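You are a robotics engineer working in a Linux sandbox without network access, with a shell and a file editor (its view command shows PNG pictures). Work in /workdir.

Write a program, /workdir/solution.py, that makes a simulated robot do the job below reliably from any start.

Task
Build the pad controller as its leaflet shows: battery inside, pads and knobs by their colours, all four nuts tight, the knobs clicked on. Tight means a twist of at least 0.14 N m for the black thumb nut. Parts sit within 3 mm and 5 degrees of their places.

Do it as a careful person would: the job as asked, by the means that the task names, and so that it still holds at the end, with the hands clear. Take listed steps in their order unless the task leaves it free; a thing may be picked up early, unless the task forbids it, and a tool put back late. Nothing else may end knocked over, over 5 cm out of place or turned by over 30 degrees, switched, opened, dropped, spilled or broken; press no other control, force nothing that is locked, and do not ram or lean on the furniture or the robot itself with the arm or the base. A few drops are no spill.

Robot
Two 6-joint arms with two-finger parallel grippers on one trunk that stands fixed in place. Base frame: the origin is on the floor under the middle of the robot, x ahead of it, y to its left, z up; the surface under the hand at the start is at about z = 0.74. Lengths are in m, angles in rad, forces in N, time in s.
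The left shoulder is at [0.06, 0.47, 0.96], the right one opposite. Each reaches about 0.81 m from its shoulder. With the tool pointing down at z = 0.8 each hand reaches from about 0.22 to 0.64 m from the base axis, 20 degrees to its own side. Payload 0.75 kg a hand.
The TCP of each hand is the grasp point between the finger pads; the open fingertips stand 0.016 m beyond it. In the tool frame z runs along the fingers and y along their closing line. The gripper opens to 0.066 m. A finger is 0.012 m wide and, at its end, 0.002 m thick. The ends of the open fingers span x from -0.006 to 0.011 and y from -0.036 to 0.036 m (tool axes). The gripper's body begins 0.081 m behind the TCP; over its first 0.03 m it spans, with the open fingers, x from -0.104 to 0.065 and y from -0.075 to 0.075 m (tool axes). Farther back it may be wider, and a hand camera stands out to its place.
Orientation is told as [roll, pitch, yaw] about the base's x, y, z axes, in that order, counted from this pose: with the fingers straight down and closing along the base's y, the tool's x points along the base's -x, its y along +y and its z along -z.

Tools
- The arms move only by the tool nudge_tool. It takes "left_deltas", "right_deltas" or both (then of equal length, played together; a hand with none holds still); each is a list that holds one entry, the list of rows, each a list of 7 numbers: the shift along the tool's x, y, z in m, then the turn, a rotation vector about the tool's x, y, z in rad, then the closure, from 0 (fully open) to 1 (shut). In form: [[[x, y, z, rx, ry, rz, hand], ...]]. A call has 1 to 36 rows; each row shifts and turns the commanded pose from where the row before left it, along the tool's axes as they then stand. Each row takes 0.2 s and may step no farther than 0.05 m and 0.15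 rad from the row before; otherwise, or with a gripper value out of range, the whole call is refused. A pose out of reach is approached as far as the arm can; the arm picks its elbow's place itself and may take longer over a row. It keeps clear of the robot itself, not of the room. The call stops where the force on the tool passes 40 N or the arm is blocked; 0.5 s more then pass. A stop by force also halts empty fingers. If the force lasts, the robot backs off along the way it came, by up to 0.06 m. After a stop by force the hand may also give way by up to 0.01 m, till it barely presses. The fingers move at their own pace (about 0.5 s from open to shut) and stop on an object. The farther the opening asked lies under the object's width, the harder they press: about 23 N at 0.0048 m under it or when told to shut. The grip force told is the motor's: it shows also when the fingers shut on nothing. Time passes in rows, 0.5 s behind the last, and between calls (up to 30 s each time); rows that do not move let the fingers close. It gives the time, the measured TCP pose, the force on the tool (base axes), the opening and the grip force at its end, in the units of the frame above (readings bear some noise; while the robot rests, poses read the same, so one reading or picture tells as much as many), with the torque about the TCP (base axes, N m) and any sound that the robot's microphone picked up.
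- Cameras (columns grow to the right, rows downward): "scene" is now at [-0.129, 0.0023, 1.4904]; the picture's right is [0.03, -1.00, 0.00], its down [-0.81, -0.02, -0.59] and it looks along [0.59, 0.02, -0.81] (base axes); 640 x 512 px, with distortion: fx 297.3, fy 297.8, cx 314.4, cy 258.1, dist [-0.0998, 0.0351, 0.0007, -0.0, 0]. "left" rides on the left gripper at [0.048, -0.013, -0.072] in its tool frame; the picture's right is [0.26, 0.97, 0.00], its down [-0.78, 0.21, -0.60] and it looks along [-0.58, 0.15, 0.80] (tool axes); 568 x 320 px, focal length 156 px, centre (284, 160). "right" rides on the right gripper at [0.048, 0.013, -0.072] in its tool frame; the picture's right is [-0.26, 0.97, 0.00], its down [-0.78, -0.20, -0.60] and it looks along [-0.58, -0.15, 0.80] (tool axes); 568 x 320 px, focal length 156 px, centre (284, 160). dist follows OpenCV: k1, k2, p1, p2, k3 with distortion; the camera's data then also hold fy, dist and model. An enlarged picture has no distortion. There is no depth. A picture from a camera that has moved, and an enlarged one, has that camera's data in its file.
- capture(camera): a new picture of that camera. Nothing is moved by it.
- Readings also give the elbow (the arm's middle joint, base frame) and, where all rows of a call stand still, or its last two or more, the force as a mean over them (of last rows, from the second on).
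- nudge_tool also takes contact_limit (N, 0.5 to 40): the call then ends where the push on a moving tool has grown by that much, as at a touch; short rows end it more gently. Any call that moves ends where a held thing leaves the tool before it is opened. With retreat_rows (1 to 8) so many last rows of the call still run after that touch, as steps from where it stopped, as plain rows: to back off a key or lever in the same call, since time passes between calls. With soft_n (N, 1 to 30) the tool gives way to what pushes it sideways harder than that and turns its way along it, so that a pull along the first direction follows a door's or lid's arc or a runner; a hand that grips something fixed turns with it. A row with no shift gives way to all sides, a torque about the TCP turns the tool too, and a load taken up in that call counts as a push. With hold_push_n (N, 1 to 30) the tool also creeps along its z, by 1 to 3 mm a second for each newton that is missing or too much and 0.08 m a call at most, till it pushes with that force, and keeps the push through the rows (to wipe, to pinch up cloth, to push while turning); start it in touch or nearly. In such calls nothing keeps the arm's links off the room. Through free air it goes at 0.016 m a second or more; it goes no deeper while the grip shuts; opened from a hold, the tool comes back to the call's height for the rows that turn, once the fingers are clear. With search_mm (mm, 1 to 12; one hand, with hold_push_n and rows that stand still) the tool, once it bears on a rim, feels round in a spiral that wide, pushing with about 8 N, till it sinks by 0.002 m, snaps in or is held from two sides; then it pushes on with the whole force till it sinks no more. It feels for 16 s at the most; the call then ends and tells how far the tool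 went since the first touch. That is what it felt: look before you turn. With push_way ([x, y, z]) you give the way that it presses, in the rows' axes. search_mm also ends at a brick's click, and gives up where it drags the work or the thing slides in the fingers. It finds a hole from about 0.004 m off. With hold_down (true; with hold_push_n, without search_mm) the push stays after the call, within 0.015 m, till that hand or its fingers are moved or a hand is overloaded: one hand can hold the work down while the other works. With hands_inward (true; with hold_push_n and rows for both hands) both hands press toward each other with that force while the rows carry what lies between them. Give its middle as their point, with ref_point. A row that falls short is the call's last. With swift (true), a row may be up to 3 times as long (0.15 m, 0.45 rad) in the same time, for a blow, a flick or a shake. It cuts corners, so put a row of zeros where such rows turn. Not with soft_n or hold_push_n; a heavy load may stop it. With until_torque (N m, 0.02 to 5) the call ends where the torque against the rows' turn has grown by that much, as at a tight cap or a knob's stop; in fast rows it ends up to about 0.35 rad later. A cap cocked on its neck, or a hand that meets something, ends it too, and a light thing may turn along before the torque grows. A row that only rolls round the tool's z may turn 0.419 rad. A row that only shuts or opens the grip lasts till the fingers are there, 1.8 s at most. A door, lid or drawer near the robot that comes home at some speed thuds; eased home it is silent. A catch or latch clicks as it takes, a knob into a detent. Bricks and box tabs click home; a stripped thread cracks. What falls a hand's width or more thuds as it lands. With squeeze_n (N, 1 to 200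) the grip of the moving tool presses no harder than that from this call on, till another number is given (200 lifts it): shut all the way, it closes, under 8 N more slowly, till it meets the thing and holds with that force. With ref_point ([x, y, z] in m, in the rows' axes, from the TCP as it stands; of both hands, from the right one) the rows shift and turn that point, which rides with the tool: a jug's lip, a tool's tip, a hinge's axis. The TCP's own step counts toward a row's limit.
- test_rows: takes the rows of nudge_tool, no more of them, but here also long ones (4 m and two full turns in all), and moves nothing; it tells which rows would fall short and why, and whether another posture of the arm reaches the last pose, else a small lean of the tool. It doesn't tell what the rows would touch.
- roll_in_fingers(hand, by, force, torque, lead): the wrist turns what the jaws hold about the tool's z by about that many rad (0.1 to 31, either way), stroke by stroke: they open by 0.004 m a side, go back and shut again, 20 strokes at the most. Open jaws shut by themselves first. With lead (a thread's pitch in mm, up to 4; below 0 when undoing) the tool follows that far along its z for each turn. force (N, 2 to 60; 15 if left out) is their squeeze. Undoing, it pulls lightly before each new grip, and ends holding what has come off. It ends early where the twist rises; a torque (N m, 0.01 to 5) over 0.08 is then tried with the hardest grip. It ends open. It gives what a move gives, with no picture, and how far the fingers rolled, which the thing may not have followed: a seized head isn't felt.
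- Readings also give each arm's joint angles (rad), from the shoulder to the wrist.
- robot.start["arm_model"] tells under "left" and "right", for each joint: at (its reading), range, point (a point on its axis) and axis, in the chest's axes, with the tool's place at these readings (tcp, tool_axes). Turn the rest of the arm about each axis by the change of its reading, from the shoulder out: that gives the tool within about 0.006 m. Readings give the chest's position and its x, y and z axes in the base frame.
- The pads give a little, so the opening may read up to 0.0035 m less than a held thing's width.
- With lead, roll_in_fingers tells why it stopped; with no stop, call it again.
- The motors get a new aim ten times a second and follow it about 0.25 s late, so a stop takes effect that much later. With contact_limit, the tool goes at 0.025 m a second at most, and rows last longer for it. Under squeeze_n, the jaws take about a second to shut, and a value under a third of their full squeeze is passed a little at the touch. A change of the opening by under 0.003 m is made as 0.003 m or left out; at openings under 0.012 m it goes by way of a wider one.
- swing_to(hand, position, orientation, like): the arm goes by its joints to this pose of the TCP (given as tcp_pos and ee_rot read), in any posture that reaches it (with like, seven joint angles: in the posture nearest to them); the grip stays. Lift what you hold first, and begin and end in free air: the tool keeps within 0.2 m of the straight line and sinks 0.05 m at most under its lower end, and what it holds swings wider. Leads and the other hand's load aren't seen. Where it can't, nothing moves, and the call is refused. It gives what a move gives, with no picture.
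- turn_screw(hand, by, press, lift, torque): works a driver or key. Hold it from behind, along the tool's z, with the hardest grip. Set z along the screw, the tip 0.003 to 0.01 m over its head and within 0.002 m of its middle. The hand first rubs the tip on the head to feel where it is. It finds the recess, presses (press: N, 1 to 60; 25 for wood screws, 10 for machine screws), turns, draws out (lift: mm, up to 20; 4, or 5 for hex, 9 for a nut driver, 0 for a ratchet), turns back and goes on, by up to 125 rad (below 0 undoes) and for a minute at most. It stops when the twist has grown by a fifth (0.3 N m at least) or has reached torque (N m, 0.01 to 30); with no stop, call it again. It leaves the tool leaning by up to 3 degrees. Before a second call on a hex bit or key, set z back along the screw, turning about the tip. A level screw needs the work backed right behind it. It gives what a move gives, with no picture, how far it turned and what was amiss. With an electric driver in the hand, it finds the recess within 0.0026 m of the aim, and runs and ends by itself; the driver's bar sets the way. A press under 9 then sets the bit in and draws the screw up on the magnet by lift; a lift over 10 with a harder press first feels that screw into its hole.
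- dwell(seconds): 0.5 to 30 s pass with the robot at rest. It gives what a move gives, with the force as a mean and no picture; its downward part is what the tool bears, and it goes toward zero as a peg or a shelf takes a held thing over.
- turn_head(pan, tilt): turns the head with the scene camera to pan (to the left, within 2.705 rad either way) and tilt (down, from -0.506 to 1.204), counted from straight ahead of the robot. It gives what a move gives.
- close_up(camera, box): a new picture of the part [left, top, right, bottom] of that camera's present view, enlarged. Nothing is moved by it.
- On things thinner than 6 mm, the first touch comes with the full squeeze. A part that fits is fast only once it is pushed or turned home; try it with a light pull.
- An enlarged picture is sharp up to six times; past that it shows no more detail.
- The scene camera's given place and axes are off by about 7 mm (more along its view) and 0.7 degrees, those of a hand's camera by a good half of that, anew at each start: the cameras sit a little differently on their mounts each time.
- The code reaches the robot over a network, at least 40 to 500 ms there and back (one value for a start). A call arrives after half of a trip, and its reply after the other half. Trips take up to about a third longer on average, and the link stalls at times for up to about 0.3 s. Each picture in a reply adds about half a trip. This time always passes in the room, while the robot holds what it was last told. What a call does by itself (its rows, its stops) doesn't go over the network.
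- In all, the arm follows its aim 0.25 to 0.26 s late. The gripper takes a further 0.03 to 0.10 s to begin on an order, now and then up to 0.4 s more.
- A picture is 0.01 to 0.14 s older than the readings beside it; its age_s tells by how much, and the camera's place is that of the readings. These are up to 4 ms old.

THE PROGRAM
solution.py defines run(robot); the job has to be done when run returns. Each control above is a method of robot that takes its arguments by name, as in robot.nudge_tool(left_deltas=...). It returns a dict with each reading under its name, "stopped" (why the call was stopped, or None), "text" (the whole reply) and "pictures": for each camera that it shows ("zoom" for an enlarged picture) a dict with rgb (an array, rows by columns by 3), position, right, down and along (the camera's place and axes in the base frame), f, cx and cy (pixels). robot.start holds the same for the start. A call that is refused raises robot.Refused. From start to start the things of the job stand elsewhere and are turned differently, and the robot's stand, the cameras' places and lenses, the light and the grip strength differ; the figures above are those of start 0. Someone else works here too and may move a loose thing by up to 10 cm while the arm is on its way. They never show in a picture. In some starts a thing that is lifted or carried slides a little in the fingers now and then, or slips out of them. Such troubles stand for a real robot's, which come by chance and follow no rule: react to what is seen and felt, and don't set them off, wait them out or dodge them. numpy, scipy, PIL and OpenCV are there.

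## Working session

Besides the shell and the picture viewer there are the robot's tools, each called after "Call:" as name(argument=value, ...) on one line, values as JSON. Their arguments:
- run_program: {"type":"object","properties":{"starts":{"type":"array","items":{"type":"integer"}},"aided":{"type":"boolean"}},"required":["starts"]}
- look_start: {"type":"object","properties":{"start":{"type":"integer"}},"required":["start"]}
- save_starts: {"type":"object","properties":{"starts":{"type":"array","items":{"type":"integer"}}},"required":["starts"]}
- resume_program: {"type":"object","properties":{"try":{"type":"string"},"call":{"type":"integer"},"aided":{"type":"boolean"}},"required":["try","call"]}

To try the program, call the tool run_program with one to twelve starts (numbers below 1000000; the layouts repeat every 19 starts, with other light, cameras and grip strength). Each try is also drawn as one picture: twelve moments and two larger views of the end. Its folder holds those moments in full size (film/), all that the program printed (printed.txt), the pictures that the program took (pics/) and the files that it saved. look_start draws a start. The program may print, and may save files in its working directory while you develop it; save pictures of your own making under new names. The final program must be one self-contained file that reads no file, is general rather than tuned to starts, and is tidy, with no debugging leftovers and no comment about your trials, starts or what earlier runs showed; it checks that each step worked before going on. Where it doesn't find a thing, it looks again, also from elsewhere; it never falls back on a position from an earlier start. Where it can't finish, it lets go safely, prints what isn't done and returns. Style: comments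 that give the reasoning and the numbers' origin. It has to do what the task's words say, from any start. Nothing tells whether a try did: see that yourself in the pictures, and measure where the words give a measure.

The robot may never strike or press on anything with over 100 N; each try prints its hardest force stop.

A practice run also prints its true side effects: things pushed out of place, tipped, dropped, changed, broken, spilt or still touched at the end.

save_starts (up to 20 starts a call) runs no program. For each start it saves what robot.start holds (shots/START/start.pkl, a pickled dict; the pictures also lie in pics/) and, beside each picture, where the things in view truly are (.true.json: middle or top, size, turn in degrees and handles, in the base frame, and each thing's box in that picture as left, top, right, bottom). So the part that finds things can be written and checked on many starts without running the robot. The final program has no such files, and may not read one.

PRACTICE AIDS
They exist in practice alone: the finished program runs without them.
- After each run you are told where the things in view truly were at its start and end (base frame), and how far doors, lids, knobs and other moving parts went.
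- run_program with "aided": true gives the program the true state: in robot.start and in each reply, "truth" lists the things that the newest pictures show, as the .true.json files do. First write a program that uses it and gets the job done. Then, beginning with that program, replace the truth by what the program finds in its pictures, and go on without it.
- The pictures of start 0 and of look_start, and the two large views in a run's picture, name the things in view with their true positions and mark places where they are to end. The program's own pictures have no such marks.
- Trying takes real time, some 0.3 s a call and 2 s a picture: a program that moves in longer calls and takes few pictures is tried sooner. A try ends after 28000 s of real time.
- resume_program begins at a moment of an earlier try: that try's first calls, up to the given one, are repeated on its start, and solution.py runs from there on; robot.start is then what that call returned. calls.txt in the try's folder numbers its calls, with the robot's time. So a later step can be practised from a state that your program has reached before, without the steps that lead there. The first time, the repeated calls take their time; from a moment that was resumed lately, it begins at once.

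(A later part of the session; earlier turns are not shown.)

```bash
cd /workdir && cat dev/src/80_job*
```

```text
# ---------------------------------------------------------------------------------------------
# The job.
# ---------------------------------------------------------------------------------------------

PECKS = np.vstack([[0, 0], circle(2.6)[[0, 12, 4, 16, 8, 20]], circle(5)[[0, 12, 6, 18, 3, 15, 9, 21]]]) * MM
TIGHT = 0.14  # N m, from the task
ROLL_FRICTION, SNUG = 0.045, 0.12  # the twist read on a free nut, and three times its scatter above that
PITCH = 1 * MM  # an M6 thread
STROKE = 5.6  # nearly all that the last joint can turn
NUT_GAP, NIP_GAP = 38 * MM, 28 * MM  # as wide as the nearest shaft and, lower down, the nearest pad allow
HOVER = 12 * MM
STRETCHED = -0.13  # what the joints can go past their narrowed ranges


class Job:
    def __init__(self, robot):
        self.robot = robot
        self.arms = [Arm(robot, side) for side in SHOULDERS]
        self.bench = Bench(robot)
        self.planner = Planner(self.bench, self.arms)
        self.load = self.held = None  # a part in a hand, and its pose there

    # Getting about

    @staticmethod
    def rest_of(arm):
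        return pose(DOWNWARD, arm.shoulder + [0.3, 0, 0.04])  # outside the head's view of the kit

    def park(self, arms):
        for arm in arms:
            if norm(arm.tool[:3, 3] - self.rest_of(arm)[:3, 3]) > 0.04 or abs(arm.rolled) > 0.3:
                self.travel(arm, self.rest_of(arm))

    def travel(self, arm, goal):
        """Up, across and down, no higher than it takes to clear what lies between."""
        points = hand_points(max(arm.gap, (1 - arm.closure) * WIDEST), 0.012)
        if self.load:
            points = np.vstack([points, footprints(self.held[None], self.load.kind)[0]])
        start = arm.tool
        tools = np.array([start] + [arm.tool_at(q) for q in arm.line(start, goal, 0.06)])
        needed = tools[:, 2, 3] + depth_in(self.bench.heights(self.load, 0.009), tools, points)
        # Parts go low, so as not to fall far if they slip. The case is all that a stretched arm can lift.
        clearance, speed = (0.022, 0.19) if not self.load else (0.022, 0.06) if self.load.kind is CASE else (0.011, 0.14)
        first, last = (raised(end, max(0, needed.max() + clearance - end[2, 3])) for end in (start, goal))
        arm.move(first, first, last, last, goal, speed=speed)

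    def approach(self, arm, goal, gap):
        self.park(other for other in self.arms if other is not arm)
        arm.open_to(gap)
        self.travel(arm, goal)

    # Looking

    @staticmethod
    def vantage(arm, point, distance, roll=0.0, lean=0, side=0):
        """A tool pose that shows a point to the hand's camera, drawn back and leaning as far as it must."""
        outward = unit((point - arm.shoulder) * [1, 1, 0])
        facing = rot_z(np.arctan2(outward[1], outward[0]))
        for more in range(0, 26, 2):
            turn = facing @ rot_y(-(lean + more) * DEG) @ rot_x(side * DEG) @ rot_z(roll) @ DOWNWARD
            tool = pose(turn, point - turn @ [0.02, 0, distance] - outward * more * 5 * MM)
            if arm.room(tool) > 0.05:
                return tool
        return None

    def look_at(self, point, distance):
        """Bring the nearer hand's camera over a point. Gives that arm, or None if it is too far."""
        arm = self.arms[self.planner.stretch(point).argmin()]
        tool = self.vantage(arm, point, distance)
        if tool is None:
            return None
        self.approach(arm, tool, 0 if arm.closure == 1 else WIDEST)
        return arm

    def calibrate(self, arm):
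        """Look at the own fingers, then at the nearest sheet with the wrist turned all ways."""
        for roll in (0, 0.8, 0.8, -2.4, -0.8):  # each roll gives another light and background
            arm.roll(roll)
            if arm.learn_fingers():
                break
        else:
            raise Trouble(f"the {arm.side} hand's camera didn't find its fingers")
        sheets = [part for part in self.bench.loose if part.kind.large] or [self.bench.case]
        part = min(sheets, key=lambda part: norm(part.middle - arm.shoulder))
        learnt = 0
        for turn in ((0, 10, 0), (1.2, 0, 15), (2.4, 20, -10), (0.3, 30, -10), (-1.2, 0, -15), (-2.4, 15, 10),
                     (-0.3, -10, 10)):
            tool = self.vantage(arm, part.middle, 0.1 if learnt else 0.14, *turn)
            if tool is not None:
                self.approach(arm, tool, WIDEST)
                learnt += arm.learn_joints(part.shape, part.at)
        if learnt < 3:
            raise Trouble(f"the {arm.side} hand's camera didn't find the {part.kind}")

    def look_round(self):
        self.park(self.arms)
        self.bench.survey()
        if self.bench.case.lost:
            self.hunt(CASE)
            self.bench.survey()
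        if self.bench.case.lost:
            raise Trouble('the case is not to be seen')

    def lookouts(self, kind):
        """Views, with what is in their way: close-ups by the head, then the hands' from behind the large parts."""
        bench = self.bench
        tiles = [np.array([x, y, TABLE]) for y in (-0.11, 0.11, -0.33, 0.33) for x in (0.35, 0.55)]
        for point in [] if kind.large else [bench.case.middle, *tiles]:
            self.park(self.arms)
            yield bench.view([point], 0.115), bench.covers()
        behind = [part.middle + [0.1, y, 0] for part in bench.parts if part.kind.large and not part.lost
                  for y in (-0.06, 0.06)]
        for point in tiles if kind.large else behind + tiles:
            arm = self.look_at(point, 0.25 if kind.large else 0.15)
            if arm:
                seen = arm.view(framed([point], 0.2 if kind.large else 0.11)), [arm.cover, *bench.covers()]
                self.park([arm])
                yield seen

    def hunt(self, kind):
        """Look for a missing part more closely, and from elsewhere."""
        bench = self.bench
        for view, covers in self.lookouts(kind):
            if kind.large:
                found = bench.find_large(Plan([view]), kind)
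                part = found and Part(kind, found.at)
            else:
                parts = (bench.identify(view, covers, kind, spot) for spot in bench.likely_spots(view, covers, kind.colour))
                part = next(filter(self.confirm, filter(None, parts)), None)
            if part and kind is CASE:
                bench.case.at = part.at
            elif part:
                bench.loose.append(part)
            if part:
                return

    def confirm(self, part):
        """So free a search can match chance edges; those don't show from a second place."""
        arm = self.look_at(part.middle, 0.06)
        with contextlib.suppress(Trouble):
            if arm:
                self.sight(arm, part)
                return self.bench.is_new(part)
        return False

    def covers(self, arm, but=None):
        near = [part for part in self.bench.parts if part is not but and part is not self.load
                and norm(part.middle - arm.tool[:3, 3]) < 0.08 + part.kind.size[0]]
        carried = [(self.load.shape, arm.tool @ self.held, MM)] if self.load and but is not self.load else []
        return [arm.cover, *carried, *((part.shape, part.at, MM) for part in near)]

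    def view_of(self, arm, kind, at):
        return arm.view(apply(arm.tool, WIDE_FRAME) if kind.large else framed(apply(at, kind.corners), 0.012))

    def sight(self, arm, part):
        """Measure with the hand's camera where a resting part is."""
        kind, guess = part.kind, part.at
        flat = abs(guess[2, 3] - TABLE) < 0.005 and tilt_of(guess) < 4 * DEG and kind not in (BOARD, PLATE)
        if flat:
            guess = upright(*guess[:2, 3], TABLE, yaw_of(guess))
        rise, tilt = (0.5, 0.2) if flat or kind.large else (3, 4)  # the head can't tell these of a small part
        noise = spread([3, 3, rise], [tilt, tilt, 0 if kind.round else 1.5 if kind.large else 4])
        found = fit(self.view_of(arm, kind, guess), part.shape, guess, noise + arm.errors.doubt(arm.eye, guess),
                    self.covers(arm, part), 4000)
        part.lost = found.support < (0.58 if kind.large else 0.68)
        if part.lost:
            raise Trouble(f'the {part.kind} is not where it was')
        part.at = found.tempered

    def sight_load(self, arm):
        """Measure how the part sits in the fingers: as before, unless a slide explains the picture better."""
        kind, guess = self.load.kind, arm.tool @ self.held
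        view, to_part, best = self.view_of(arm, kind, guess), adjoint(inverse(self.held) @ pose(at=TIP)), Fit(guess)
        for doubt in (spread([0.8, 0.2, 0.3], [0.4, 0.5, 0.5]), spread([2, 0.3, 2], [1.5, 4, 1.5]),
                      spread([4, 0.5, 4], [4, 12, 4])):
            found = fit(view, self.load.shape, guess, to_part @ doubt @ to_part.T, [arm.cover], 6000)
            if found.support > best.support + 0.08:
                best = found
            if best.support > 0.88:
                break
        if best.support < 0.58:
            raise Trouble(f'the {kind} is not in the fingers as it should be')
        self.load.at = best.tempered
        self.held = inverse(arm.tool) @ best.tempered

    def check_unmoved(self, arm, part):
        """A sheet in the hand leaves too little in sight to measure the case, but enough to miss it."""
        found = fit(self.view_of(arm, part.kind, part.at), part.shape, part.at, spread(1.5, 0.4), self.covers(arm, part))
        part.lost = found.length > 0.15 and found.support < 0.3
        if part.lost:
            raise Trouble(f'the {part.kind} has been moved')

    def is_seated(self, arm, part, home):
        """Look whether a part sits at `home`. If it sits askew, note how."""
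        kind = part.kind
        view, covers = self.view_of(arm, kind, home), self.covers(arm, part)[:1 if kind.large else None]
        doubts = ((spread([2, 2, 1], [0.4, 0.4, 1.5]), spread([3, 3, 6], [3, 3, 2])) if kind.large else
                  (spread([0.6, 0.6, 0.3], [0.3, 0.3, 1.5]), spread(3, [6, 6, 6 * (not kind.round)])))
        found = fit(view, kind.shape, home, doubts[0], covers, 4000)
        if found.support < 0.88:
            askew = fit(view, kind.shape, raised(home, 0.004), doubts[1], covers, 8000)
            found = askew if askew.support > found.support + 0.1 else found
        part.lost = found.support < 0.65
        if part.lost:
            raise Trouble(f'the {kind} is not at its place')
        part.at = found.tempered
        miss = apply(inverse(home) @ part.at, kind.corners) - kind.corners
        return miss[:, 2].max() < 2.5 * MM and (kind.large or norm(miss[:4, :2].mean(0)) < 2.5 * MM)

    # Taking and putting

    @staticmethod
    def grip(arm, part, width):
        arm.fingers_to(0)
        if not -4 * MM < arm.gap - width < 3 * MM or arm.gap < MM:
            raise Trouble(f'the fingers closed to {arm.gap / MM:.0f} mm on the {part.kind}')

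    def pick(self, part, move):
        arm, grip = move.arm, move.grip
        part.at = move.start
        self.approach(arm, raised(part.at @ grip.tool, 0.04), WIDEST if part.kind.large else grip.width + 0.02)
        self.sight(arm, part)
        goal = part.at @ grip.tool
        arm.open_to(max(0.013, grip.width + 2 * PICK_SPARE))
        arm.settle(raised(goal, 0.022 if part.kind is CASE else 0.016), 1.8 * MM)
        arm.settle(raised(goal, 0.004), 1.2 * MM)
        arm.move(goal, learn=0)
        self.grip(arm, part, grip.width)
        self.load, self.held = part, inverse(arm.tool) @ part.at
        if part.at[2, 3] < STAND_TOP + 7 * MM:  # not in the case
            part.origin = part.at
        self.held[1, 3] -= apply(self.held @ grip.tool, TIP)[1]  # the fingers centre it
        rested = part.corners
        for lift in np.arange(0.02, 0.07, 0.012):  # how far a part droops shows only once it hangs free
            arm.move(raised(goal, lift), speed=0.06)
            self.sight_load(arm)
            if (part.corners - rested)[:, 2].min() > 6 * MM:
                break

    @staticmethod
    def lower(arm, goal):
        """Feel down to just under the goal, or till the tool lags; tells how far over the goal it is."""
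        height = arm.tool_at(arm.aim)[2, 3] - goal[2, 3]
        while True:
            height = max(height - 2.5 * MM, -2 * MM)
            arm.move(raised(goal, height), learn=0)
            over = arm.tool[2, 3] - goal[2, 3]
            if over - height > 3 * MM or height <= -2 * MM:
                return over

    def seat(self, arm, goal, enough):
        """Lower the part; where it bears on a rim, peck round about till it sinks in."""
        over = self.lower(arm, goal)
        for spot in PECKS:
            if over < enough:
                break
            beside = pose(at=goal[:3, :2] @ spot * [1, 1, 0]) @ goal
            here = arm.tool_at(arm.aim)
            here[2, 3] = goal[2, 3] + over + 2.5 * MM
            arm.move(here, here, *(raised(beside, over + more * MM) for more in (2.5, 0, -3)), learn=0)
            before, over = over, arm.tool[2, 3] - goal[2, 3]
            if before - over > 1.3 * MM:
                over = self.lower(arm, beside)
        return over

    def release(self, arm, spare=RELEASE_SPARE):
        """Stop pressing, open a little and go straight up."""
        if self.load:
            self.load.at, self.load = arm.tool @ self.held, None
        arm.relax()
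        arm.fingers_to(max(0.013, arm.gap + 2 * spare + 2 * MM))
        self.withdraw(arm)

    @staticmethod
    def withdraw(arm):
        arm.move(raised(arm.tool, 0.02), raised(arm.tool, 0.04), speed=0.06)
        arm.fingers_to(WIDEST)

    def tool_for(self, arm, at):
        goal = at @ inverse(self.held)
        if arm.room(goal) < STRETCHED:
            raise Trouble(f'the {self.load.kind} sits so in the fingers that its place is out of reach')
        return goal

    def set_down(self, arm, at):
        part = self.load
        self.travel(arm, raised(self.tool_for(arm, at), 0.012))
        with contextlib.suppress(Trouble):  # however it sits in the fingers, it can be put down by feel
            self.sight_load(arm)
        goal = self.tool_for(arm, at)
        arm.settle(raised(goal, 0.004), 2 * MM)
        self.lower(arm, goal)
        self.release(arm, PICK_SPARE)
        part.at, part.lost = at, tilt_of(at) > 40 * DEG  # then it has fallen over
        if not part.lost:
            self.sight(arm, part)

    def mount(self, arm, slot, at):
        """`at` is the slot's pose in the case, in the variant that suits the grip."""
        case, kind, part = self.bench.case, slot.kind, self.load
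        self.travel(arm, raised(self.tool_for(arm, case.at @ at), slot.entry + HOVER))
        (self.check_unmoved if kind.large else self.sight)(arm, case)
        self.sight_load(arm)
        goal = self.tool_for(arm, case.at @ at)
        arm.settle(raised(goal, slot.entry + 0.003), 0.9 * MM, apply(self.held, kind.corners[:4]), least=3)
        over = self.seat(arm, raised(goal, slot.let_go), slot.enough)
        if over > (slot.entry - slot.let_go + slot.enough) / 2:
            raise Trouble(f"the {kind} doesn't go in")
        self.release(arm)
        self.check_in(arm, part, slot, at)

    def check_in(self, arm, part, slot, at):
        """Note the part as being in its slot if it is seen to sit there."""
        case, kind = self.bench.case, slot.kind
        if not kind.large:
            self.sight(arm, case)
        if self.is_seated(arm, part, raised(case.at @ at, slot.let_go * kind.round)):
            self.bench.loose.remove(part)
            self.bench.fill(slot, at)
            if kind.large:
                case.at = part.at @ inverse(at)

    # Nuts and knobs

    @staticmethod
    def above(arm, part, height, roll, offset=0.0):
        """The upright tool at a given roll, with its fingertips `height` over a round part's underside.

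        The part is on the roll axis, or by `offset` nearer the middle of the fingers.
        """
        q = arm.joints_for(pose(DOWNWARD, part.at[:3, 3] + (height + TIP[2]) * UP))
        q[5] = arm.sign * roll
        return arm.tool_at(q) @ pose(at=(-offset, 0, 0))

    def reach_for(self, part, least):
        """Get a hand upright over a round part: the one that is there, unless it has less room than `least`."""
        rooms = {arm: arm.room(self.above(arm, part, 0.02, 0)) for arm in self.arms}
        for arm in self.arms:
            if rooms[arm] > least and norm(arm.tool[:3, 3] - part.middle) < 0.07:
                return arm
        arm = max(rooms, key=rooms.get)
        if rooms[arm] < STRETCHED:
            raise Trouble(f'the {part.kind} is out of reach')
        self.approach(arm, self.above(arm, part, 0.04, 0), WIDEST)
        return arm

    def gauge(self, arm, slot, part):
        """Look how high a nut or knob on its pin still is over its seat."""
        self.sight(arm, self.bench.case)
        home = self.bench.case.at @ slot.at
        guess = raised(home, np.clip(part.at[2, 3] - home[2, 3], 0, slot.entry))
        found = fit(self.view_of(arm, part.kind, guess), part.shape, guess, spread([0.5, 0.5, 3], [1, 1, 0]),
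                    [arm.cover], 4000)
        if found.support < 0.6:
            self.bench.fill(slot, None)
            raise Trouble(f'the {part.kind} has come off')
        part.at = found.tempered
        return part.at[2, 3] - home[2, 3]

    def run_down(self, arm, slot, nut):
        """Turn the nut stroke by stroke until it is felt to bear on the plate.

        Fingers that slip round a seated nut roll it out of their grip, so its last millimetre goes
        in short steps, with a look at the twist after each.
        """
        for _ in range(12):
            arm.roll(-STROKE / 2 - arm.rolled)
            height = self.gauge(arm, slot, nut)
            depth = max(4 * MM, (PAD_TOP + 2.5 - PLATE_TOP) * MM - height)  # the fingers sweep over a pad
            goal = self.above(arm, nut, depth, -STROKE / 2)
            arm.open_to(NUT_GAP)
            if arm.tool[2, 3] > goal[2, 3] + 0.015:
                arm.settle(raised(goal, 0.014), 1.5 * MM)
            arm.settle(goal, 0.9 * MM)
            self.grip(arm, nut, NUT.size[0])
            arm.move(raised(arm.tool_at(arm.aim), -PITCH), learn=0)
            arm.roll(np.clip((height - 1.2 * MM) / PITCH * 2 * np.pi, 0.25, STROKE))
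            while arm.torque[2] < SNUG and arm.rolled < STROKE / 2 - 0.2:
                arm.roll(0.28)
            snug = arm.torque[2] >= SNUG
            arm.relax()
            arm.fingers_to(NUT_GAP)
            if snug:
                return
        raise Trouble("the nut doesn't run down")

    def nip(self, arm, slot, nut):
        """Take the nut in the fingers' middle, twist till they slip, and tell the twist that it bore."""
        arm.roll(min(0, STROKE / 2 - 0.7 - arm.rolled))
        if self.gauge(arm, slot, nut) > 2 * MM:
            return 0.0
        arm.fingers_to(NIP_GAP)
        arm.settle(self.above(arm, nut, 5 * MM, arm.rolled, 3 * MM), 0.9 * MM)
        self.grip(arm, nut, NUT.size[0])
        twists = []
        # 0.6 rad takes the fingers over a rib of the knurl, where they hold best.
        while len(twists) < 6 and max(twists, default=0) < 2.2 * TIGHT:
            arm.roll(0.1)
            twists.append(arm.torque[2] - ROLL_FRICTION)
        arm.relax()
        arm.fingers_to(NIP_GAP)
        return np.mean(sorted(twists)[-2:])

    def tighten(self, slot):
        nut = Part(NUT, raised(self.bench.case.at @ slot.at, slot.let_go / 2))
        arm = self.reach_for(nut, STRETCHED)
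        twist = 0.0
        # A reading is good to 0.025 N m; a weak grip that can't show a wide margin gets several goes.
        for margin in (0.05, 0.045, 0.035, 0.025, 0.015):
            if twist < SNUG - ROLL_FRICTION:
                self.run_down(arm, slot, nut)
            twist = self.nip(arm, slot, nut)
            if twist > TIGHT + margin:
                return self.withdraw(arm)
        raise Trouble(f'the nut bore only {twist:.2f} N m')

    def click(self, slot):
        """Press the knob home with shut fingers: it may take 25 N, and a grip slides at 19."""
        knob = Part(slot.kind, raised(self.bench.case.at @ slot.at, slot.let_go / 2))
        arm = self.reach_for(knob, 0.25)  # a straight arm pushes askew
        self.gauge(arm, slot, knob)
        top = self.above(arm, knob, knob.kind.size[2], arm.rolled, TIP[0])
        arm.fingers_to(0)
        arm.settle(raised(top, 0.005), 1.2 * MM, least=2)
        snaps = arm.snaps
        if self.lower(arm, raised(top, -0.008)) < MM:
            raise Trouble(f'the fingers missed the {knob.kind}')
        # The joints' friction takes up to a third of each push, and the robot stops at a reading of 40 N.
        with contextlib.suppress(Trouble):
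            for force in (10, 16, 21, 25, 29, 33, 37, 41, 45):
                if arm.snaps == snaps and norm(arm.force) < 34 and norm((arm.tool - top)[:2, 3]) < 4 * MM:
                    arm.push(force)
        arm.relax()
        self.withdraw(arm)
        if arm.snaps == snaps and not self.holds_fast(arm, slot, knob):
            raise Trouble(f"the {knob.kind} didn't click")

    def holds_fast(self, arm, slot, knob):
        """Try a knob with a light pull: one that has clicked takes the case along."""
        goal = self.above(arm, knob, 8 * MM, arm.rolled, TIP[0])
        arm.open_to(knob.kind.size[0] + 6 * MM)
        arm.settle(raised(goal, 0.013), 1.2 * MM)
        arm.settle(goal, 1.2 * MM)
        self.grip(arm, knob, knob.kind.size[0])
        before = self.gauge(arm, slot, knob)
        arm.move(raised(goal, 0.005), learn=0)
        after = self.gauge(arm, slot, knob)
        arm.move(goal, learn=0)
        self.release(arm)
        return after - before < MM

    # The steps

    def make_room(self, places, case_at):
        """Put aside the small parts that lie where large ones are to go."""
        for part in list(self.bench.loose):
            if not part.kind.large and in_the_way(np.array(places), part).any():
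                slot = next(slot for slot in self.bench.slots if slot.kind is part.kind and slot.filled is None)
                move = self.planner.by_way_of(part, case_at @ slot.at, False, places)
                if not move:
                    raise Trouble(f'there is no room to put the {part.kind} aside')
                self.pick(part, move)
                self.set_down(move.arm, move.goal)

    def bring(self, part, goal, slot=None):
        case = self.bench.case
        for _ in range(4):
            move, last = self.planner.next_move(part, goal, slot is not None)
            in_case = inverse(case.at) @ move.goal
            if last and slot and part.kind.large:  # measure the case before the sheet hides it
                self.approach(move.arm, raised(move.goal @ move.grip.tool, slot.entry + 2 * HOVER), WIDEST)
                self.sight(move.arm, case)
            elif part.kind.large:
                self.make_room([move.goal, goal, SHADOW @ goal], case.at if slot else goal)
            self.pick(part, move)
            if last and slot:
                self.mount(move.arm, slot, in_case)
            else:
                self.set_down(move.arm, move.goal)
            if last and (not slot or slot.filled is not None):
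                return
        raise Trouble(f'the {part.kind} gets no nearer to its place')

    def part_for(self, slot):
        """The loose part to put in a slot, stood up first if need be."""
        bench = self.bench

        def across(other):
            return (bench.case.at @ other.at)[1, 3]

        for _ in range(6):
            if slot.kind in bench.missing():  # even if there is another: it may lie in the case, in the way
                self.hunt(slot.kind)
            parts = sorted((part for part in bench.loose if part.kind.proper is slot.kind), key=lambda part: part.at[1, 3])
            if not parts:
                raise Trouble(f'no {slot.kind} is to be seen')
            # Places and parts are paired from right to left, so that few have to change hands.
            rank = sum(across(other) < across(slot) for other in bench.slots if other.kind is slot.kind and other.filled is None)
            part = next(filter(bench.is_on_case, parts), parts[min(rank, len(parts) - 1)])
            if part.kind is slot.kind:
                return part
            self.bring(part, self.planner.tipping_place(part))
            self.look_round()
        raise Trouble(f"the {slot.kind} won't stand up")

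    def fill(self, slot):
        part = self.part_for(slot)
        home = self.bench.case.at @ slot.at
        if norm((part.at - home)[:2, 3]) < 5 * MM:  # it may be in already
            self.check_in(self.look_at(part.middle, 0.06), part, slot, slot.at)
        if slot.filled is None:
            self.bring(part, home, slot)

    def place_case(self):
        """See to it that the case stands level, with all that is left to do on it in reach."""
        case = self.bench.case
        for _ in range(5):
            if tilt_of(case.at) > 3 * DEG:  # it has come down on a small part
                move = self.planner.by_way_of(case, self.planner.working_place(), False, [case.at])
                self.bring(case, move.goal if move else case.origin)
            elif np.isinf(self.planner.awkwardness(case.at[None], 0.007)[0]):
                self.bring(case, self.planner.working_place())
            else:
                return
            self.look_round()
        raise Trouble("the case won't stand level within reach")

    def step(self):
        """Do the leaflet's first step that isn't done."""
        self.place_case()
        if not self.bench.to_do:
            return
        slot, snaps = self.bench.to_do[0], [arm.snaps for arm in self.arms]
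        if slot.filled is None:
            self.fill(slot)
        if slot.kind is NUT:
            self.tighten(slot)
        elif slot.kind.round and snaps == [arm.snaps for arm in self.arms]:  # some click as they are put on
            self.click(slot)
        slot.done = True
        if all(other.kind.name != slot.kind.name for other in self.bench.to_do):
            self.look_round()

    def let_go(self):
        """Get both hands clear, with whatever they carry put down, and look round."""
        for arm in self.arms:
            gripping = arm.closure == 1 and arm.gap > MM
            if arm.closure == 1 and not gripping and self.load:
                self.load.lost, self.load = True, None
            if gripping and self.load:
                arm.move(raised(arm.tool, 0.03), speed=0.06)
                if self.bench.case.lost:
                    self.look_round()
                self.set_down(arm, self.planner.place_for_load(arm, self.load, self.held))
            elif gripping:
                self.release(arm)
            elif arm.tool[2, 3] < TABLE + 0.1:
                self.withdraw(arm)
        self.look_round()

    def persist(self, action, *arguments):
        """Do something; after trouble, let go, look again and retry. Tells whether it got done."""
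        for attempt in range(7):
            try:
                if attempt:
                    self.let_go()
                action(*arguments)
                return True
            except (Trouble, self.robot.Refused) as trouble:
                print(f'Trouble: {trouble}.')
        return False

    def begin(self):
        for arm in self.arms:
            arm.move(self.rest_of(arm))
        self.look_round()

    def prepare(self):
        return self.persist(self.begin) and all(self.persist(self.calibrate, arm) for arm in self.arms)

    def build(self):
        for _ in range(2 * len(self.bench.slots)):  # a later look may find that a step has come undone
            if not self.bench.to_do or not self.persist(self.step):
                return


def run(robot):
    job = Job(robot)
    if job.prepare():
        job.build()
    if job.bench.to_do:
        job.persist(job.let_go)
        print('Not done:', ', '.join(str(slot.kind) for slot in job.bench.to_do))
    else:
        print('The pad controller is built.')
```

```bash
cd /workdir && cat dev/src/70_bench.py dev/src/75_planning.py
```

```text
# ---------------------------------------------------------------------------------------------
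# What is where, as the head camera sees it. The head stays still, so its frame is the world's.
# ---------------------------------------------------------------------------------------------

class Slot:
    """A part's place in the case, with heights (mm) of its underside.

    It sits at `z`, first meets something at `entry` and is taken down by hand to `let_go`, or to
    no more than `enough` over that.
    """

    def __init__(self, kind, spot, z, entry, let_go, enough):
        self.kind, self.enough = kind, enough * MM
        self.entry, self.let_go = (entry - z) * MM, (let_go - z) * MM
        self.at = pose(at=np.array([*spot, z]) * MM)
        self.filled = None  # the pose in the case of the part that was seen to sit here
        self.done = False  # a nut has also to be tight, and a knob to have clicked


def leaflet():
    """Pads slide down their domes alone. The plate drops the last bit: the pads leave the fingers no room."""
    return ([Slot(BATTERY, (0, 0), FLOOR_TOP, BAY_TOP, FLOOR_TOP, 1.3),
             Slot(BOARD, (0, 0), POST_TOP, STUD_TOP, POST_TOP, 3)]
            + [Slot(PADS[colour], spot, BOARD_TOP, BOARD_TOP + 6, BOARD_TOP, 3)
               for colour, spot in zip(PAD_COLOURS, SWITCHES)]
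            + [Slot(PLATE, (0, 0), WALL_TOP, STUD_TOP, STUD_TOP - 6, 2.5)]
            + [Slot(NUT, spot, PLATE_TOP, STUD_TOP, STUD_TOP - 6, 2) for spot in STUDS]
            + [Slot(KNOBS[colour], spot, PLATE_TOP + 0.5, SHAFT_TOP, SHAFT_TOP - 7.5, 3.5)
               for colour, spot in zip(KNOB_COLOURS, SHAFTS)])


class Bench:
    def __init__(self, robot):
        robot.turn_head(pan=0, tilt=0.88)  # puts the kit in the middle of the picture
        self.head = Camera(robot, 'scene', robot.capture(camera='scene'))
        self.errors = Estimate(np.sqrt(np.diag(spread([6, 6, 12], 0.6))))
        self.slots = leaflet()
        self.case, self.loose = Part(CASE, upright(2, 0, TABLE)), []  # nowhere, till it is seen
        self.case.lost = True
        self.ground = self.clutter = np.zeros(PLAN_SIZE, bool)

    def eye(self, errors):
        return moved(self.head.start_pose, errors)

    def view(self, points, margin=0.0):
        return self.head.view(self.eye(self.errors.value), framed(points, margin))

    @property
    def parts(self):
        return [self.case, *self.loose]

    @property
    def to_do(self):
        return [slot for slot in self.slots if not slot.done]

    @property
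    def layers(self):
        """The case and what is in it, as (kind, pose in the case)."""
        return [(CASE, pose())] + [(slot.kind, slot.filled) for slot in self.slots if slot.filled is not None]

    @property
    def small_parts(self):
        mounted = [Part(kind, self.case.at @ at) for kind, at in self.layers]
        return [part for part in self.loose + mounted if not part.kind.large]

    def missing(self):
        """The kinds of the parts that are neither in the case nor known to lie anywhere."""
        wanted = collections.Counter(slot.kind for slot in self.slots if slot.filled is None)
        return list(wanted - collections.Counter(part.kind.proper for part in self.loose))

    def fill(self, slot, at):
        """Note that a part sits at this pose in the case, or with None that it doesn't.

        The parts have some play, so the case goes by the edges of its topmost large part alone.
        """
        slot.filled, slot.done = at, False
        top = [kind for kind, _ in self.layers if kind.large][-1]
        self.case.shape = Shape(top.shape.spacing)
        for kind, where in self.layers:
            self.case.shape.add(kind.shape, where, kind is top)

    def find_large(self, plan, kind, places=()):
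        """Look at the given places, then wherever the plan shows something like the part."""
        shape, (top, offset) = kind.shape, (kind, pose())
        if kind is CASE:
            shape, (top, offset) = self.case.shape, [layer for layer in self.layers if layer[0].large][-1]
        guesses = plan.large_guesses(top, TABLE + offset[2, 3] if kind is CASE else STAND_TOP)
        for guess in itertools.chain(places, (guess @ inverse(offset) for guess in guesses)):
            tilt = 0.3 if kind is CASE else 6
            ray = np.append(unit(apply(inverse(guess), plan.eye)), np.zeros(3))
            doubt = (self.errors.doubt(self.eye, guess) + spread([3, 3, 0.5], [tilt, tilt, 3])
                     + np.outer(ray, ray) * (0.002 if kind is CASE else 0.02) ** 2)
            view = self.view(apply(guess, kind.corners), 0.012)
            at = fit(view, shape, guess, doubt, budget=5000).at
            found = fit(view, shape, plan.gold_end_first(at) if top is CASE else at, spread(1.5, 0.7))
            if found.support > 0.62:
                return found
        return None

    def level_head(self, plan):
        """The case and the plate on its stand lie level at known heights: that sets the camera right."""
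        for kind, z in ((CASE, TABLE), (PLATE, STAND_TOP)):
            found = self.find_large(plan, kind)
            if found:
                self.errors.learn(self.eye, upright(*found.at[:2, 3], z, yaw_of(found.at)), found,
                                  spread([100, 100, 0.3], [0.05, 0.05, 30]))
        for view in plan.views:
            view.at = self.eye(self.errors.value)
        return Plan(plan.views)

    def survey(self):
        plan = Plan([self.view(level(rectangle(0.64, 0.42, 0.52, y), TABLE)) for y in (0.36, -0.36, 0)])
        first = not self.ground.any()
        if first:
            plan = self.level_head(plan)
        before, self.loose = [part for part in self.loose if not part.lost], []
        for kind in (kind for kind in self.missing() if kind.large):
            found = self.find_large(plan, kind, [part.at for part in before if part.kind is kind])
            if found:
                self.loose.append(Part(kind, found.at))
        if self.case.lost or not any(map(self.is_on_case, self.loose)):
            found = self.find_large(plan, CASE, [self.case.at] if self.case.at[0, 3] < 1 else [])
            self.case.lost = not found
            if not found:
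                self.loose = before
                return
            self.case.at = found.at
        for part in plan.small_parts([kind for kind in self.missing() if not kind.large], self.parts):
            stayed = any(old.kind is part.kind and norm(old.middle - part.middle) < 6 * MM for old in before)
            if not first and not stayed and part.kind in self.missing():  # it may have fallen any way up
                part = self.identify(self.view([part.middle], 0.025), self.covers(), part.kind, part.middle) or part
            self.note(part)
        for part in before:  # what is hidden from the head is taken to be where it was last seen
            self.note(part)
        self.map_ground(plan)
        self.inspect()

    def note(self, part):
        if part.kind.proper in self.missing() and self.is_new(part):
            self.loose.append(part)

    def is_new(self, part):
        return all(norm(part.middle - other.middle) > 12 * MM for other in self.small_parts)

    def is_on_case(self, part):
        beyond = np.abs(apply(inverse(self.case.at), part.middle)[:2]) - CASE.size[:2] / 2
        return beyond.max() < part.kind.size[1] / 2 - 7 * MM

    def covers(self):
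        return [(part.shape, part.at, MM) for part in self.parts]

    def inspect(self):
        """A part that the head misses in the case counts as loose there, so that a hand will have a look."""
        slots = [slot for slot in self.slots if slot.filled is not None and not slot.kind.large]
        view = self.view(self.case.corners) if slots else None
        for slot in slots:
            home = self.case.at @ slot.filled
            covers = [(kind.shape, self.case.at @ at, MM) for kind, at in self.layers if at is not slot.filled]
            covers += self.covers()[1:]
            if (Outline(view, slot.kind.shape, home, covers).length > 0.03
                    and fit(view, slot.kind.shape, home, spread(0.8, [0.5, 0.5, 2]), covers).support < 0.55):
                self.fill(slot, None)
                self.note(Part(slot.kind, home))

    def map_ground(self, plan):
        """Sort the bench into ground, which is free but for the kit's parts, and other people's things."""
        bare = plan.bare(self.parts)
        top = paint(np.zeros(PLAN_SIZE, np.uint8), PLAN_POINTS[bare], 1) > 0
        sheets = [part for part in self.loose if part.kind.large]
        standing = [part for part in self.parts if part not in sheets]
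        ground = np.uint8(bare | plan.blot(standing, 7 * MM))
        self.ground = top & (cv2.morphologyEx(ground, cv2.MORPH_CLOSE, disc(5 * MM)) > 0)
        self.clutter = top & ~self.ground & ~plan.blot(sheets, 4 * MM)

    def heights(self, without, margin):
        """The plan of how high things reach, widened by a margin."""
        floor = TABLE + 0.02 * self.clutter  # stands and piano keys are no higher
        return cv2.dilate(relief([part for part in self.parts if part is not without], floor), disc(margin))

    def likely_spots(self, view, covers, colour):
        """Where a view shows this colour, a small part's half height over the bench or the case."""
        heights = cv2.morphologyEx(relief([self.case], TABLE), cv2.MORPH_OPEN, disc(4 * MM))  # nothing stays on a pin
        spots = np.dstack([PLAN_POINTS, cv2.dilate(heights, disc(4 * MM)) + 8 * MM])[::3, ::3].reshape(-1, 3)
        eye = view.at[:3, 3]
        spots = spots[view.contains(view.project(spots)) & within_reach(spots)]
        for shape, at, _ in covers:
            spots = spots[~shape.hides(apply(inverse(at), spots), apply(inverse(at), eye))]
        if not len(spots):
            return
        rings = level(np.vstack([circle(9)[::3] * size for size in (0.6, 1.3, 2.2, 5)]), 0) * MM
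        tones = tone(view.sample(view.project(spots[:, None] + rings)))
        greyest = np.argsort(norm(tones[:, 0, 1:]))[:1 + len(spots) // 2]
        tones -= np.median(tones[greyest, 0], 0)
        dark = ramp(tones[..., 0], 0, -0.5) * ramp(norm(tones[..., 1:]), 0.35, 0.22)
        match = (dark if colour == 'black' else hue_match(tones, colour, 16)).reshape(-1, 4, 8).mean(2)
        score = (match[:, 1] > 0.3) * (1 + match @ [0.3, 0.4, 0.3, -0.7])
        known = [part.middle for part in self.small_parts if part.kind.colour == colour]
        for _ in range(60):
            for point in known:
                score[norm(cross(spots - eye, unit(point - eye))) < 13 * MM] = 0
            if not score.any():
                return
            known = [spots[score.argmax()]]
            yield known[0]

    def identify(self, view, covers, kind, spot):
        """The small part that a view shows at a spot, lying any way up and on anything, or None."""
        rough = spot[2] > TABLE + 10 * MM
        tilt, tried, turned = 0.2 + 8 * rough, [], 0.0
        floor = spot[2] - 8 * MM if rough else TABLE
        for shift in (4, 1.5):  # the second round starts all shapes from the first one's best match
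            for lying in [kind] + [other for other in TOPPLED if other.proper is kind]:
                doubt = spread([shift, shift, 0.2 + 3 * rough], [tilt, tilt, 8 * (not lying.round)])
                for yaw in np.arange(0, 360 / lying.turns, 30) * DEG:
                    guess = upright(*spot[:2], floor, turned + yaw)
                    tried.append((fit(view, lying.shape, guess, doubt, covers, 2000, min(lying.turns, 4)), lying))
            found, lying = max(tried, key=lambda pair: pair[0].merit)
            part = Part(lying, found.tempered, found.support)
            spot, turned = part.middle, yaw_of(part.at)
            if found.support < 0.62:
                return None
        return part if found.support > 0.76 and found.length > 0.042 and self.is_new(part) else None


# ---------------------------------------------------------------------------------------------
# Planning. Pointing straight down, the hands don't reach the case where it stands, and they share
# only a small patch of the bench. So the case is first brought nearer, hands may lean, and a part
# that one hand can't take all the way is set down where the other can.
# ---------------------------------------------------------------------------------------------

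UPRIGHT_REACH, LEANING_REACH = 0.586, 0.668  # from a shoulder, with the elbow still bent
PICK_SPARE, RELEASE_SPARE = 4.5 * MM, 2.2 * MM  # between each open finger and the part
LEANS = np.array([0, 10, -10, 20, -20, 28, -28, 36, -36]) * DEG
STEEPEST = 39 * DEG  # leaning any more, the gripper's body would touch the bench
SHADOW = pose(at=(0.03, 0, 0))  # so far behind the case, head and hands can't get at a part


class Grip:
    """A way to hold a part: the fingertips meet at `spot` (mm) and lean about their closing line."""

    def __init__(self, spot, yaw, lean, width, cost=0.0, centred=False):
        pinch = (TIP - [0, 0, 4 * MM]) * [not centred, 1, 1]
        self.tool = pose(rot_z(yaw * DEG) @ rot_y(lean) @ DOWNWARD, np.array(spot) * MM) @ pose(at=-pinch)
        self.tool[2, 3] += (4 * np.cos(lean) + 5 * abs(np.sin(lean)) - 4) * MM  # the tips' corners go no lower
        self.lean, self.width = lean, width * MM
        self.cost = cost + (lean / (30 * DEG)) ** 2


def grips_of(kind):
    """Places as (spot, yaw, width, cost); the cost grows with the lever that the weight gets."""
    if kind is CASE:
        places = [((x, side * 70.6, 22), 0, 2.8, abs(x) / 60) for side in (-1, 1) for x in (-50, -25, 0, 25, 50)]
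        places += [((side * 98.6, y, 22), 90, 2.8, 0.8 + abs(y) / 60) for side in (-1, 1) for y in (-24, -12, 0, 12, 24)]
        places += [((x, y, 29), yaw, width, cost + 0.7) for (x, y, _), yaw, width, cost in places]
    elif kind is BOARD:
        places = [((x, 45, 6.6), 0, 12.3, abs(x) / 30) for x in (-29, 0, 29)] + [((0, 45, 6.6), 90, 12.3, 1.5)]
    elif kind is PLATE:
        places = [((x, -20, 2), 0, 15, 0.2) for x in (-18, 18)] + [((x, 2, 2), 90, 7, abs(x) / 50) for x in (-36, 0, 36)]
    else:
        height = dict(battery=10, pad=9, nut=9, knob=7.5)[kind.name] if kind.proper is kind else kind.middle[2] / MM
        places = [((0, 0, height), 0, kind.size[1] / MM, 0)]
    return [Grip(spot, yaw + more, lean, width, cost, centred=kind is NUT and lean == 0)
            for spot, yaw, width, cost in places for more in ((0, 180) if kind.turns == 1 else (0,)) for lean in LEANS]


def outline_points(outline, spacing):
    return np.vstack([np.linspace(a, b, 1 + int(norm(b - a) / spacing), endpoint=False)
                      for a, b in zip(outline, np.roll(outline, -1, 0))])


def hand_points(gap, spacing=4 * MM):
    """Points all round the fingers, and round the gripper's body as the task gives it."""
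    rings = [level(rectangle(0.169, 0.15, -0.0195), -0.078), level(rectangle(0.04, 0.07, 0.048), -0.066)]
    for corners in hand_shape(gap).solids:
        rings += [corners[4:] + share * (corners[:4] - corners[4:]) for share in (0, 0.05, 0.1, 0.16, 0.25, 0.4, 0.6)]
    return np.vstack([outline_points(ring, spacing) for ring in rings])


def depth_in(heights, tools, points):
    """How deep the deepest of the points is in the things on the bench, for each tool pose."""
    spots = points @ np.swapaxes(tools[..., :3, :3], -1, -2) + tools[..., None, :3, 3]
    return (heights[cells(spots)] - spots[..., 2]).max(-1)


def footprints(poses, kind):
    grid = np.array([[x, y, 0] for x in np.linspace(-0.5, 0.5, 3 + 10 * kind.large)
                     for y in np.linspace(-0.5, 0.5, 3 + 6 * kind.large)]) * kind.size
    return grid @ np.swapaxes(poses[:, :3, :3], 1, 2) + poses[:, None, :3, 3]


def in_the_way(poses, part):
    """Whether a small part lies where a large one at these poses would be, or the fingers round it."""
    local = (part.middle - poses[..., None, :3, 3]) @ poses[..., :3, :3]
    beyond = norm(np.maximum(np.abs(local[..., 0, :2]) - CASE.size[:2] / 2, 0))
    return beyond < norm(part.kind.size[:2]) / 2 + 0.014


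class Move:
    """One hand takes a part, whose pose counts as `start`, and puts it at `goal`."""

    def __init__(self, cost, arm, grip, start, goal):
        self.cost, self.arm, self.grip, self.start, self.goal = cost, arm, grip, start, goal


class Planner:
    def __init__(self, bench, arms):
        self.bench, self.arms = bench, arms

    @staticmethod
    def strain(arm, kind, grips, at, heights=None, spare=0.0):
        """The cost of holding a part at `at`, by (..., variant, grip); infinite where it can't be."""
        tools = (at[..., None, :, :] @ kind.variants)[..., None, :, :] @ np.array([grip.tool for grip in grips])
        room = np.minimum(arm.room(tools), arm.room(raised(tools, 0.045)) + 0.03)
        steep = tools[..., 2, 2] < -np.cos(STEEPEST)
        cost = np.where((room > 0) & steep, ramp(room, 0.3, 0) ** 2 + [grip.cost / 2 for grip in grips], np.inf)
        if kind is CASE:  # from some 0.93 of its full load on, the shoulder can't lift the case as well
            cost += 6 * ramp(arm.load(arm.joints_for(tools))[..., 1], 0.85, 0.94) ** 2
        if heights is not None:
            for k, grip in enumerate(grips):
                depth = depth_in(heights, tools[:, k], hand_points(grip.width + 2 * spare))
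                cost[:, k] += np.where(depth > 0, 3 + depth / MM, 0)
            # The camera should be on the side where there is more of a large thing to see.
            cost -= 2 * dot(tools[..., :3, 0], at[:3, 3] - tools[..., :3, 3]) * kind.large
        return cost, tools

    def ends(self, arm, part, grips, goal, into_case):
        heights = self.bench.heights(None if part.kind is CASE else part, 1.5 * MM)  # the case's studs are in the way
        first, first_tools = self.strain(arm, part.kind, grips, part.at, heights, PICK_SPARE)
        last, last_tools = self.strain(arm, part.kind, grips, goal, heights if into_case and part.kind is not PLATE else None,
                                       RELEASE_SPARE)
        if into_case:
            last += 0.5 - 5 * dot(last_tools[..., :3, 0], self.bench.case.at[:3, 3] - goal[:3, 3])
            if part.kind.round:  # nuts are turned and knobs pushed along the fingers
                last[:, [grip.lean != 0 for grip in grips]] = np.inf
        return first, last, arm.joints_for(first_tools)[..., 5], arm.joints_for(last_tools)[..., 5]

    def direct(self, part, goal, into_case):
        """The best way to take a part to its goal in one go, or None."""
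        grips, moves = grips_of(part.kind), []
        for arm in self.arms:
            first, last, first_roll, last_roll = self.ends(arm, part, grips, goal, into_case)
            cost = first[:, None] + last + 0.05 * np.abs(first_roll[:, None] - last_roll)
            i, j, k = np.unravel_index(cost.argmin(), cost.shape)
            variants = part.kind.variants
            moves.append(Move(cost[i, j, k], arm, grips[k], part.at @ variants[i], goal @ variants[j]))
        best = min(moves, key=lambda move: move.cost)
        return best if np.isfinite(best.cost) else None

    def crowding(self, *places):
        """How many small parts are in the way of a large one at any of the places, for arrays of these."""
        places = np.array(np.broadcast_arrays(*places))
        return sum((in_the_way(places, part).any(0) for part in self.bench.loose if not part.kind.large),
                   np.zeros(places.shape[1:-2]))

    def free_poses(self, part, reserved=()):
        """Poses on the bench at which the part has room, and how much more room than it needs.

        Small parts don't count against a large one. Nothing is put where the case would hide it.
        """
        free = np.uint8(self.bench.ground)
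        for other in self.bench.loose:
            if other is not part and (other.kind.large or not part.kind.large):
                paint(free, other.corners, 0)
        for at in [*reserved] + [self.bench.case.at, SHADOW @ self.bench.case.at] * (part.kind is not CASE):
            paint(free, framed(apply(at, CASE.corners), 0.008 * (not part.kind.large)), 0)
        clearance = cv2.distanceTransform(free, cv2.DIST_L2, 3) * CELL
        step = 0.025 if part.kind.large else 0.02
        poses = np.array([upright(x, y, TABLE, yaw) for x in np.arange(0.3, 0.62, step)  # nearer, the trunk is in the way
                          for y in np.arange(-0.54, 0.54, step) for yaw in np.arange(0, 360 / part.kind.turns, 30) * DEG])
        spare = clearance[cells(footprints(poses, part.kind))].min(-1) - (0.006 if part.kind.large else 0.014)
        return poses[spare > 0], spare[spare > 0]

    def by_way_of(self, part, goal, into_case, reserved=()):
        """The best move to a free place from which one more move gets the part to its goal."""
        poses, spare = self.free_poses(part, reserved)
        grips = grips_of(part.kind)
        there, onward = np.full((2, len(poses)), np.inf)
        for arm in self.arms:
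            first, last = (cost.min(0) for cost in self.ends(arm, part, grips, goal, into_case)[:2])
            for k in np.flatnonzero(np.isfinite(np.minimum(first, last))):
                cost = self.strain(arm, part.kind, grips[k:k + 1], poses)[0].min((1, 2), initial=np.inf)
                there, onward = np.minimum(there, first[k] + cost), np.minimum(onward, cost + last[k])
        way = norm(poses[:, :3, 3] - part.at[:3, 3]) + norm(poses[:, :3, 3] - goal[:3, 3])
        cost = there + onward + way + 0.7 * ramp(spare, 0.022, 0)
        if part.kind.large:
            cost += self.crowding(poses, goal, SHADOW @ goal) - self.crowding(goal, SHADOW @ goal)
        if not np.isfinite(cost).any():
            return None
        move = self.direct(part, poses[cost.argmin()], False)
        move.cost = cost.min()
        return move

    def next_move(self, part, goal, into_case):
        """The move to make now, and whether it ends at the goal."""
        direct = self.direct(part, goal, into_case)
        if direct and direct.cost < 3.5:
            return direct, True
        detour = self.by_way_of(part, goal, into_case)
        if not direct and not detour:
            raise Trouble(f'no hand can get the {part.kind} to its place')
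        if direct and (not detour or direct.cost < detour.cost + 1.5):
            return direct, True
        return detour, False

    def place_for_load(self, arm, part, held):
        """Where to put down a part that is in the hand: where it came from, or as near there as is free."""
        under = self.bench.heights(part, 3 * MM)[cells(footprints(part.origin[None], part.kind))]
        if arm.room(part.origin @ inverse(held)) > -0.1 and (part.kind.large or under.max() < TABLE + MM):
            return part.origin
        poses = self.free_poses(part)[0]
        poses = poses[part.kind.large * self.crowding(poses) == 0]
        poses = (poses[:, None] @ part.kind.variants).reshape(-1, 4, 4)
        poses = poses[arm.room(poses @ inverse(held)) > 0.1]
        return min(poses, key=lambda at: norm(twist_between(part.origin, at) * [1, 1, 1, 0, 0, 0.02]),
                   default=part.origin)

    def tipping_place(self, part):
        """A pose on the bench from which a toppled part falls on its next face."""
        poses, spare = self.free_poses(part)
        poses, grips = poses @ part.kind.tipped, grips_of(part.kind)
        heights, best = self.bench.heights(part, 5 * MM), (np.inf, None)
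        for arm, stretch in zip(self.arms, self.stretch(part.middle)):
            for grip in (grip for grip in grips if abs(grip.lean) == LEANS.max()):
                tools = poses @ grip.tool
                cost = 10 * stretch + 3 * norm(poses[:, :3, 3] - part.middle) + 2 * ramp(spare, 0.04, 0)
                able = np.flatnonzero((arm.room(tools) > 0.2) & (tools[:, 2, 2] < -np.cos(STEEPEST)))
                for k in able[np.argsort(cost[able])]:
                    if depth_in(heights, tools[k], hand_points(WIDEST)) < 0:
                        best = min(best, (cost[k], poses[k]), key=lambda option: option[0])
                        break
        if best[1] is None:
            raise Trouble(f'there is no room to stand the {part.kind} up')
        return best[1]

    def stretch(self, points):
        """How far points are from each shoulder, over the ground."""
        return np.array([norm((points - apply(arm.base(arm.errors.value), arm.shoulder))[..., :2]) for arm in self.arms])

    def awkwardness(self, poses, leeway=0.0):
        """For poses of the case, roughly how many hand-overs the rest of the job would take."""
        cost = np.zeros(len(poses))
        for slot in self.bench.to_do:
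            spot = slot.at[:3, 3] + [0, 0.045 * (slot.kind is BOARD), 0]
            over = self.stretch(poses[:, :3, :3] @ spot + poses[:, :3, 3])
            over -= UPRIGHT_REACH if slot.kind.round else LEANING_REACH - 0.03 * slot.kind.large
            cost += np.where(over.min(0) > leeway, np.inf, 1.5 * ramp(over.min(0), -0.04, 0) ** 4)
            places = [part.middle for part in self.bench.loose if part.kind.name == slot.kind.name]
            if places:
                nearer = self.stretch(np.mean(places, 0)).argmin()
                cost += (4 if slot.kind.large else 0.6) * ramp(over[nearer], -0.04, 0.01)
        return cost

    def working_place(self):
        """Where to put the case so that every step is in reach and little has to be cleared."""
        case = self.bench.case
        clearance = cv2.distanceTransform(np.uint8(self.bench.ground), cv2.DIST_L2, 3) * CELL
        spots = np.array([upright(x, y, TABLE) for x in np.arange(0.335, 0.54, 0.005) for y in np.arange(-0.24, 0.2, 0.01)])
        shortlist = []
        for yaw in np.arange(0, 360, 10) * DEG:
            poses = spots @ upright(0, 0, 0, yaw)
            spare = clearance[cells(footprints(poses, CASE))].min(-1)
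            cost = (self.awkwardness(poses) + np.where(spare > 0.002, 2 * ramp(spare, 0.03, 0) ** 2, np.inf)
                    + 0.8 * self.crowding(poses, SHADOW @ poses) + 0.3 * abs(wrap(yaw - yaw_of(case.at)))
                    + 3 * norm(poses[:, :3, 3] - case.at[:3, 3]))
            shortlist += [(cost[k], poses[k]) for k in np.argsort(cost)[:100] if np.isfinite(cost[k])]
        if not shortlist:
            raise Trouble('there is no room for the case within reach')
        cost, poses = map(np.array, zip(*shortlist))
        for part in (part for part in self.bench.parts if part.kind.large):
            goals = poses @ next((slot.at for slot in self.bench.slots if slot.kind is part.kind), pose())
            # A detour costs most for the plate, which is hard to take off the bare bench.
            grips, carry = grips_of(part.kind), {CASE: 5, BOARD: 7, PLATE: 14}[part.kind]
            for arm in self.arms:
                for grip, first in zip(grips, self.strain(arm, part.kind, grips, part.at)[0][0]):
                    if np.isfinite(first):
                        carry = np.minimum(carry, first + self.strain(arm, part.kind, [grip], goals)[0].ravel())
            cost += carry
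        return poses[cost.argmin()]
```

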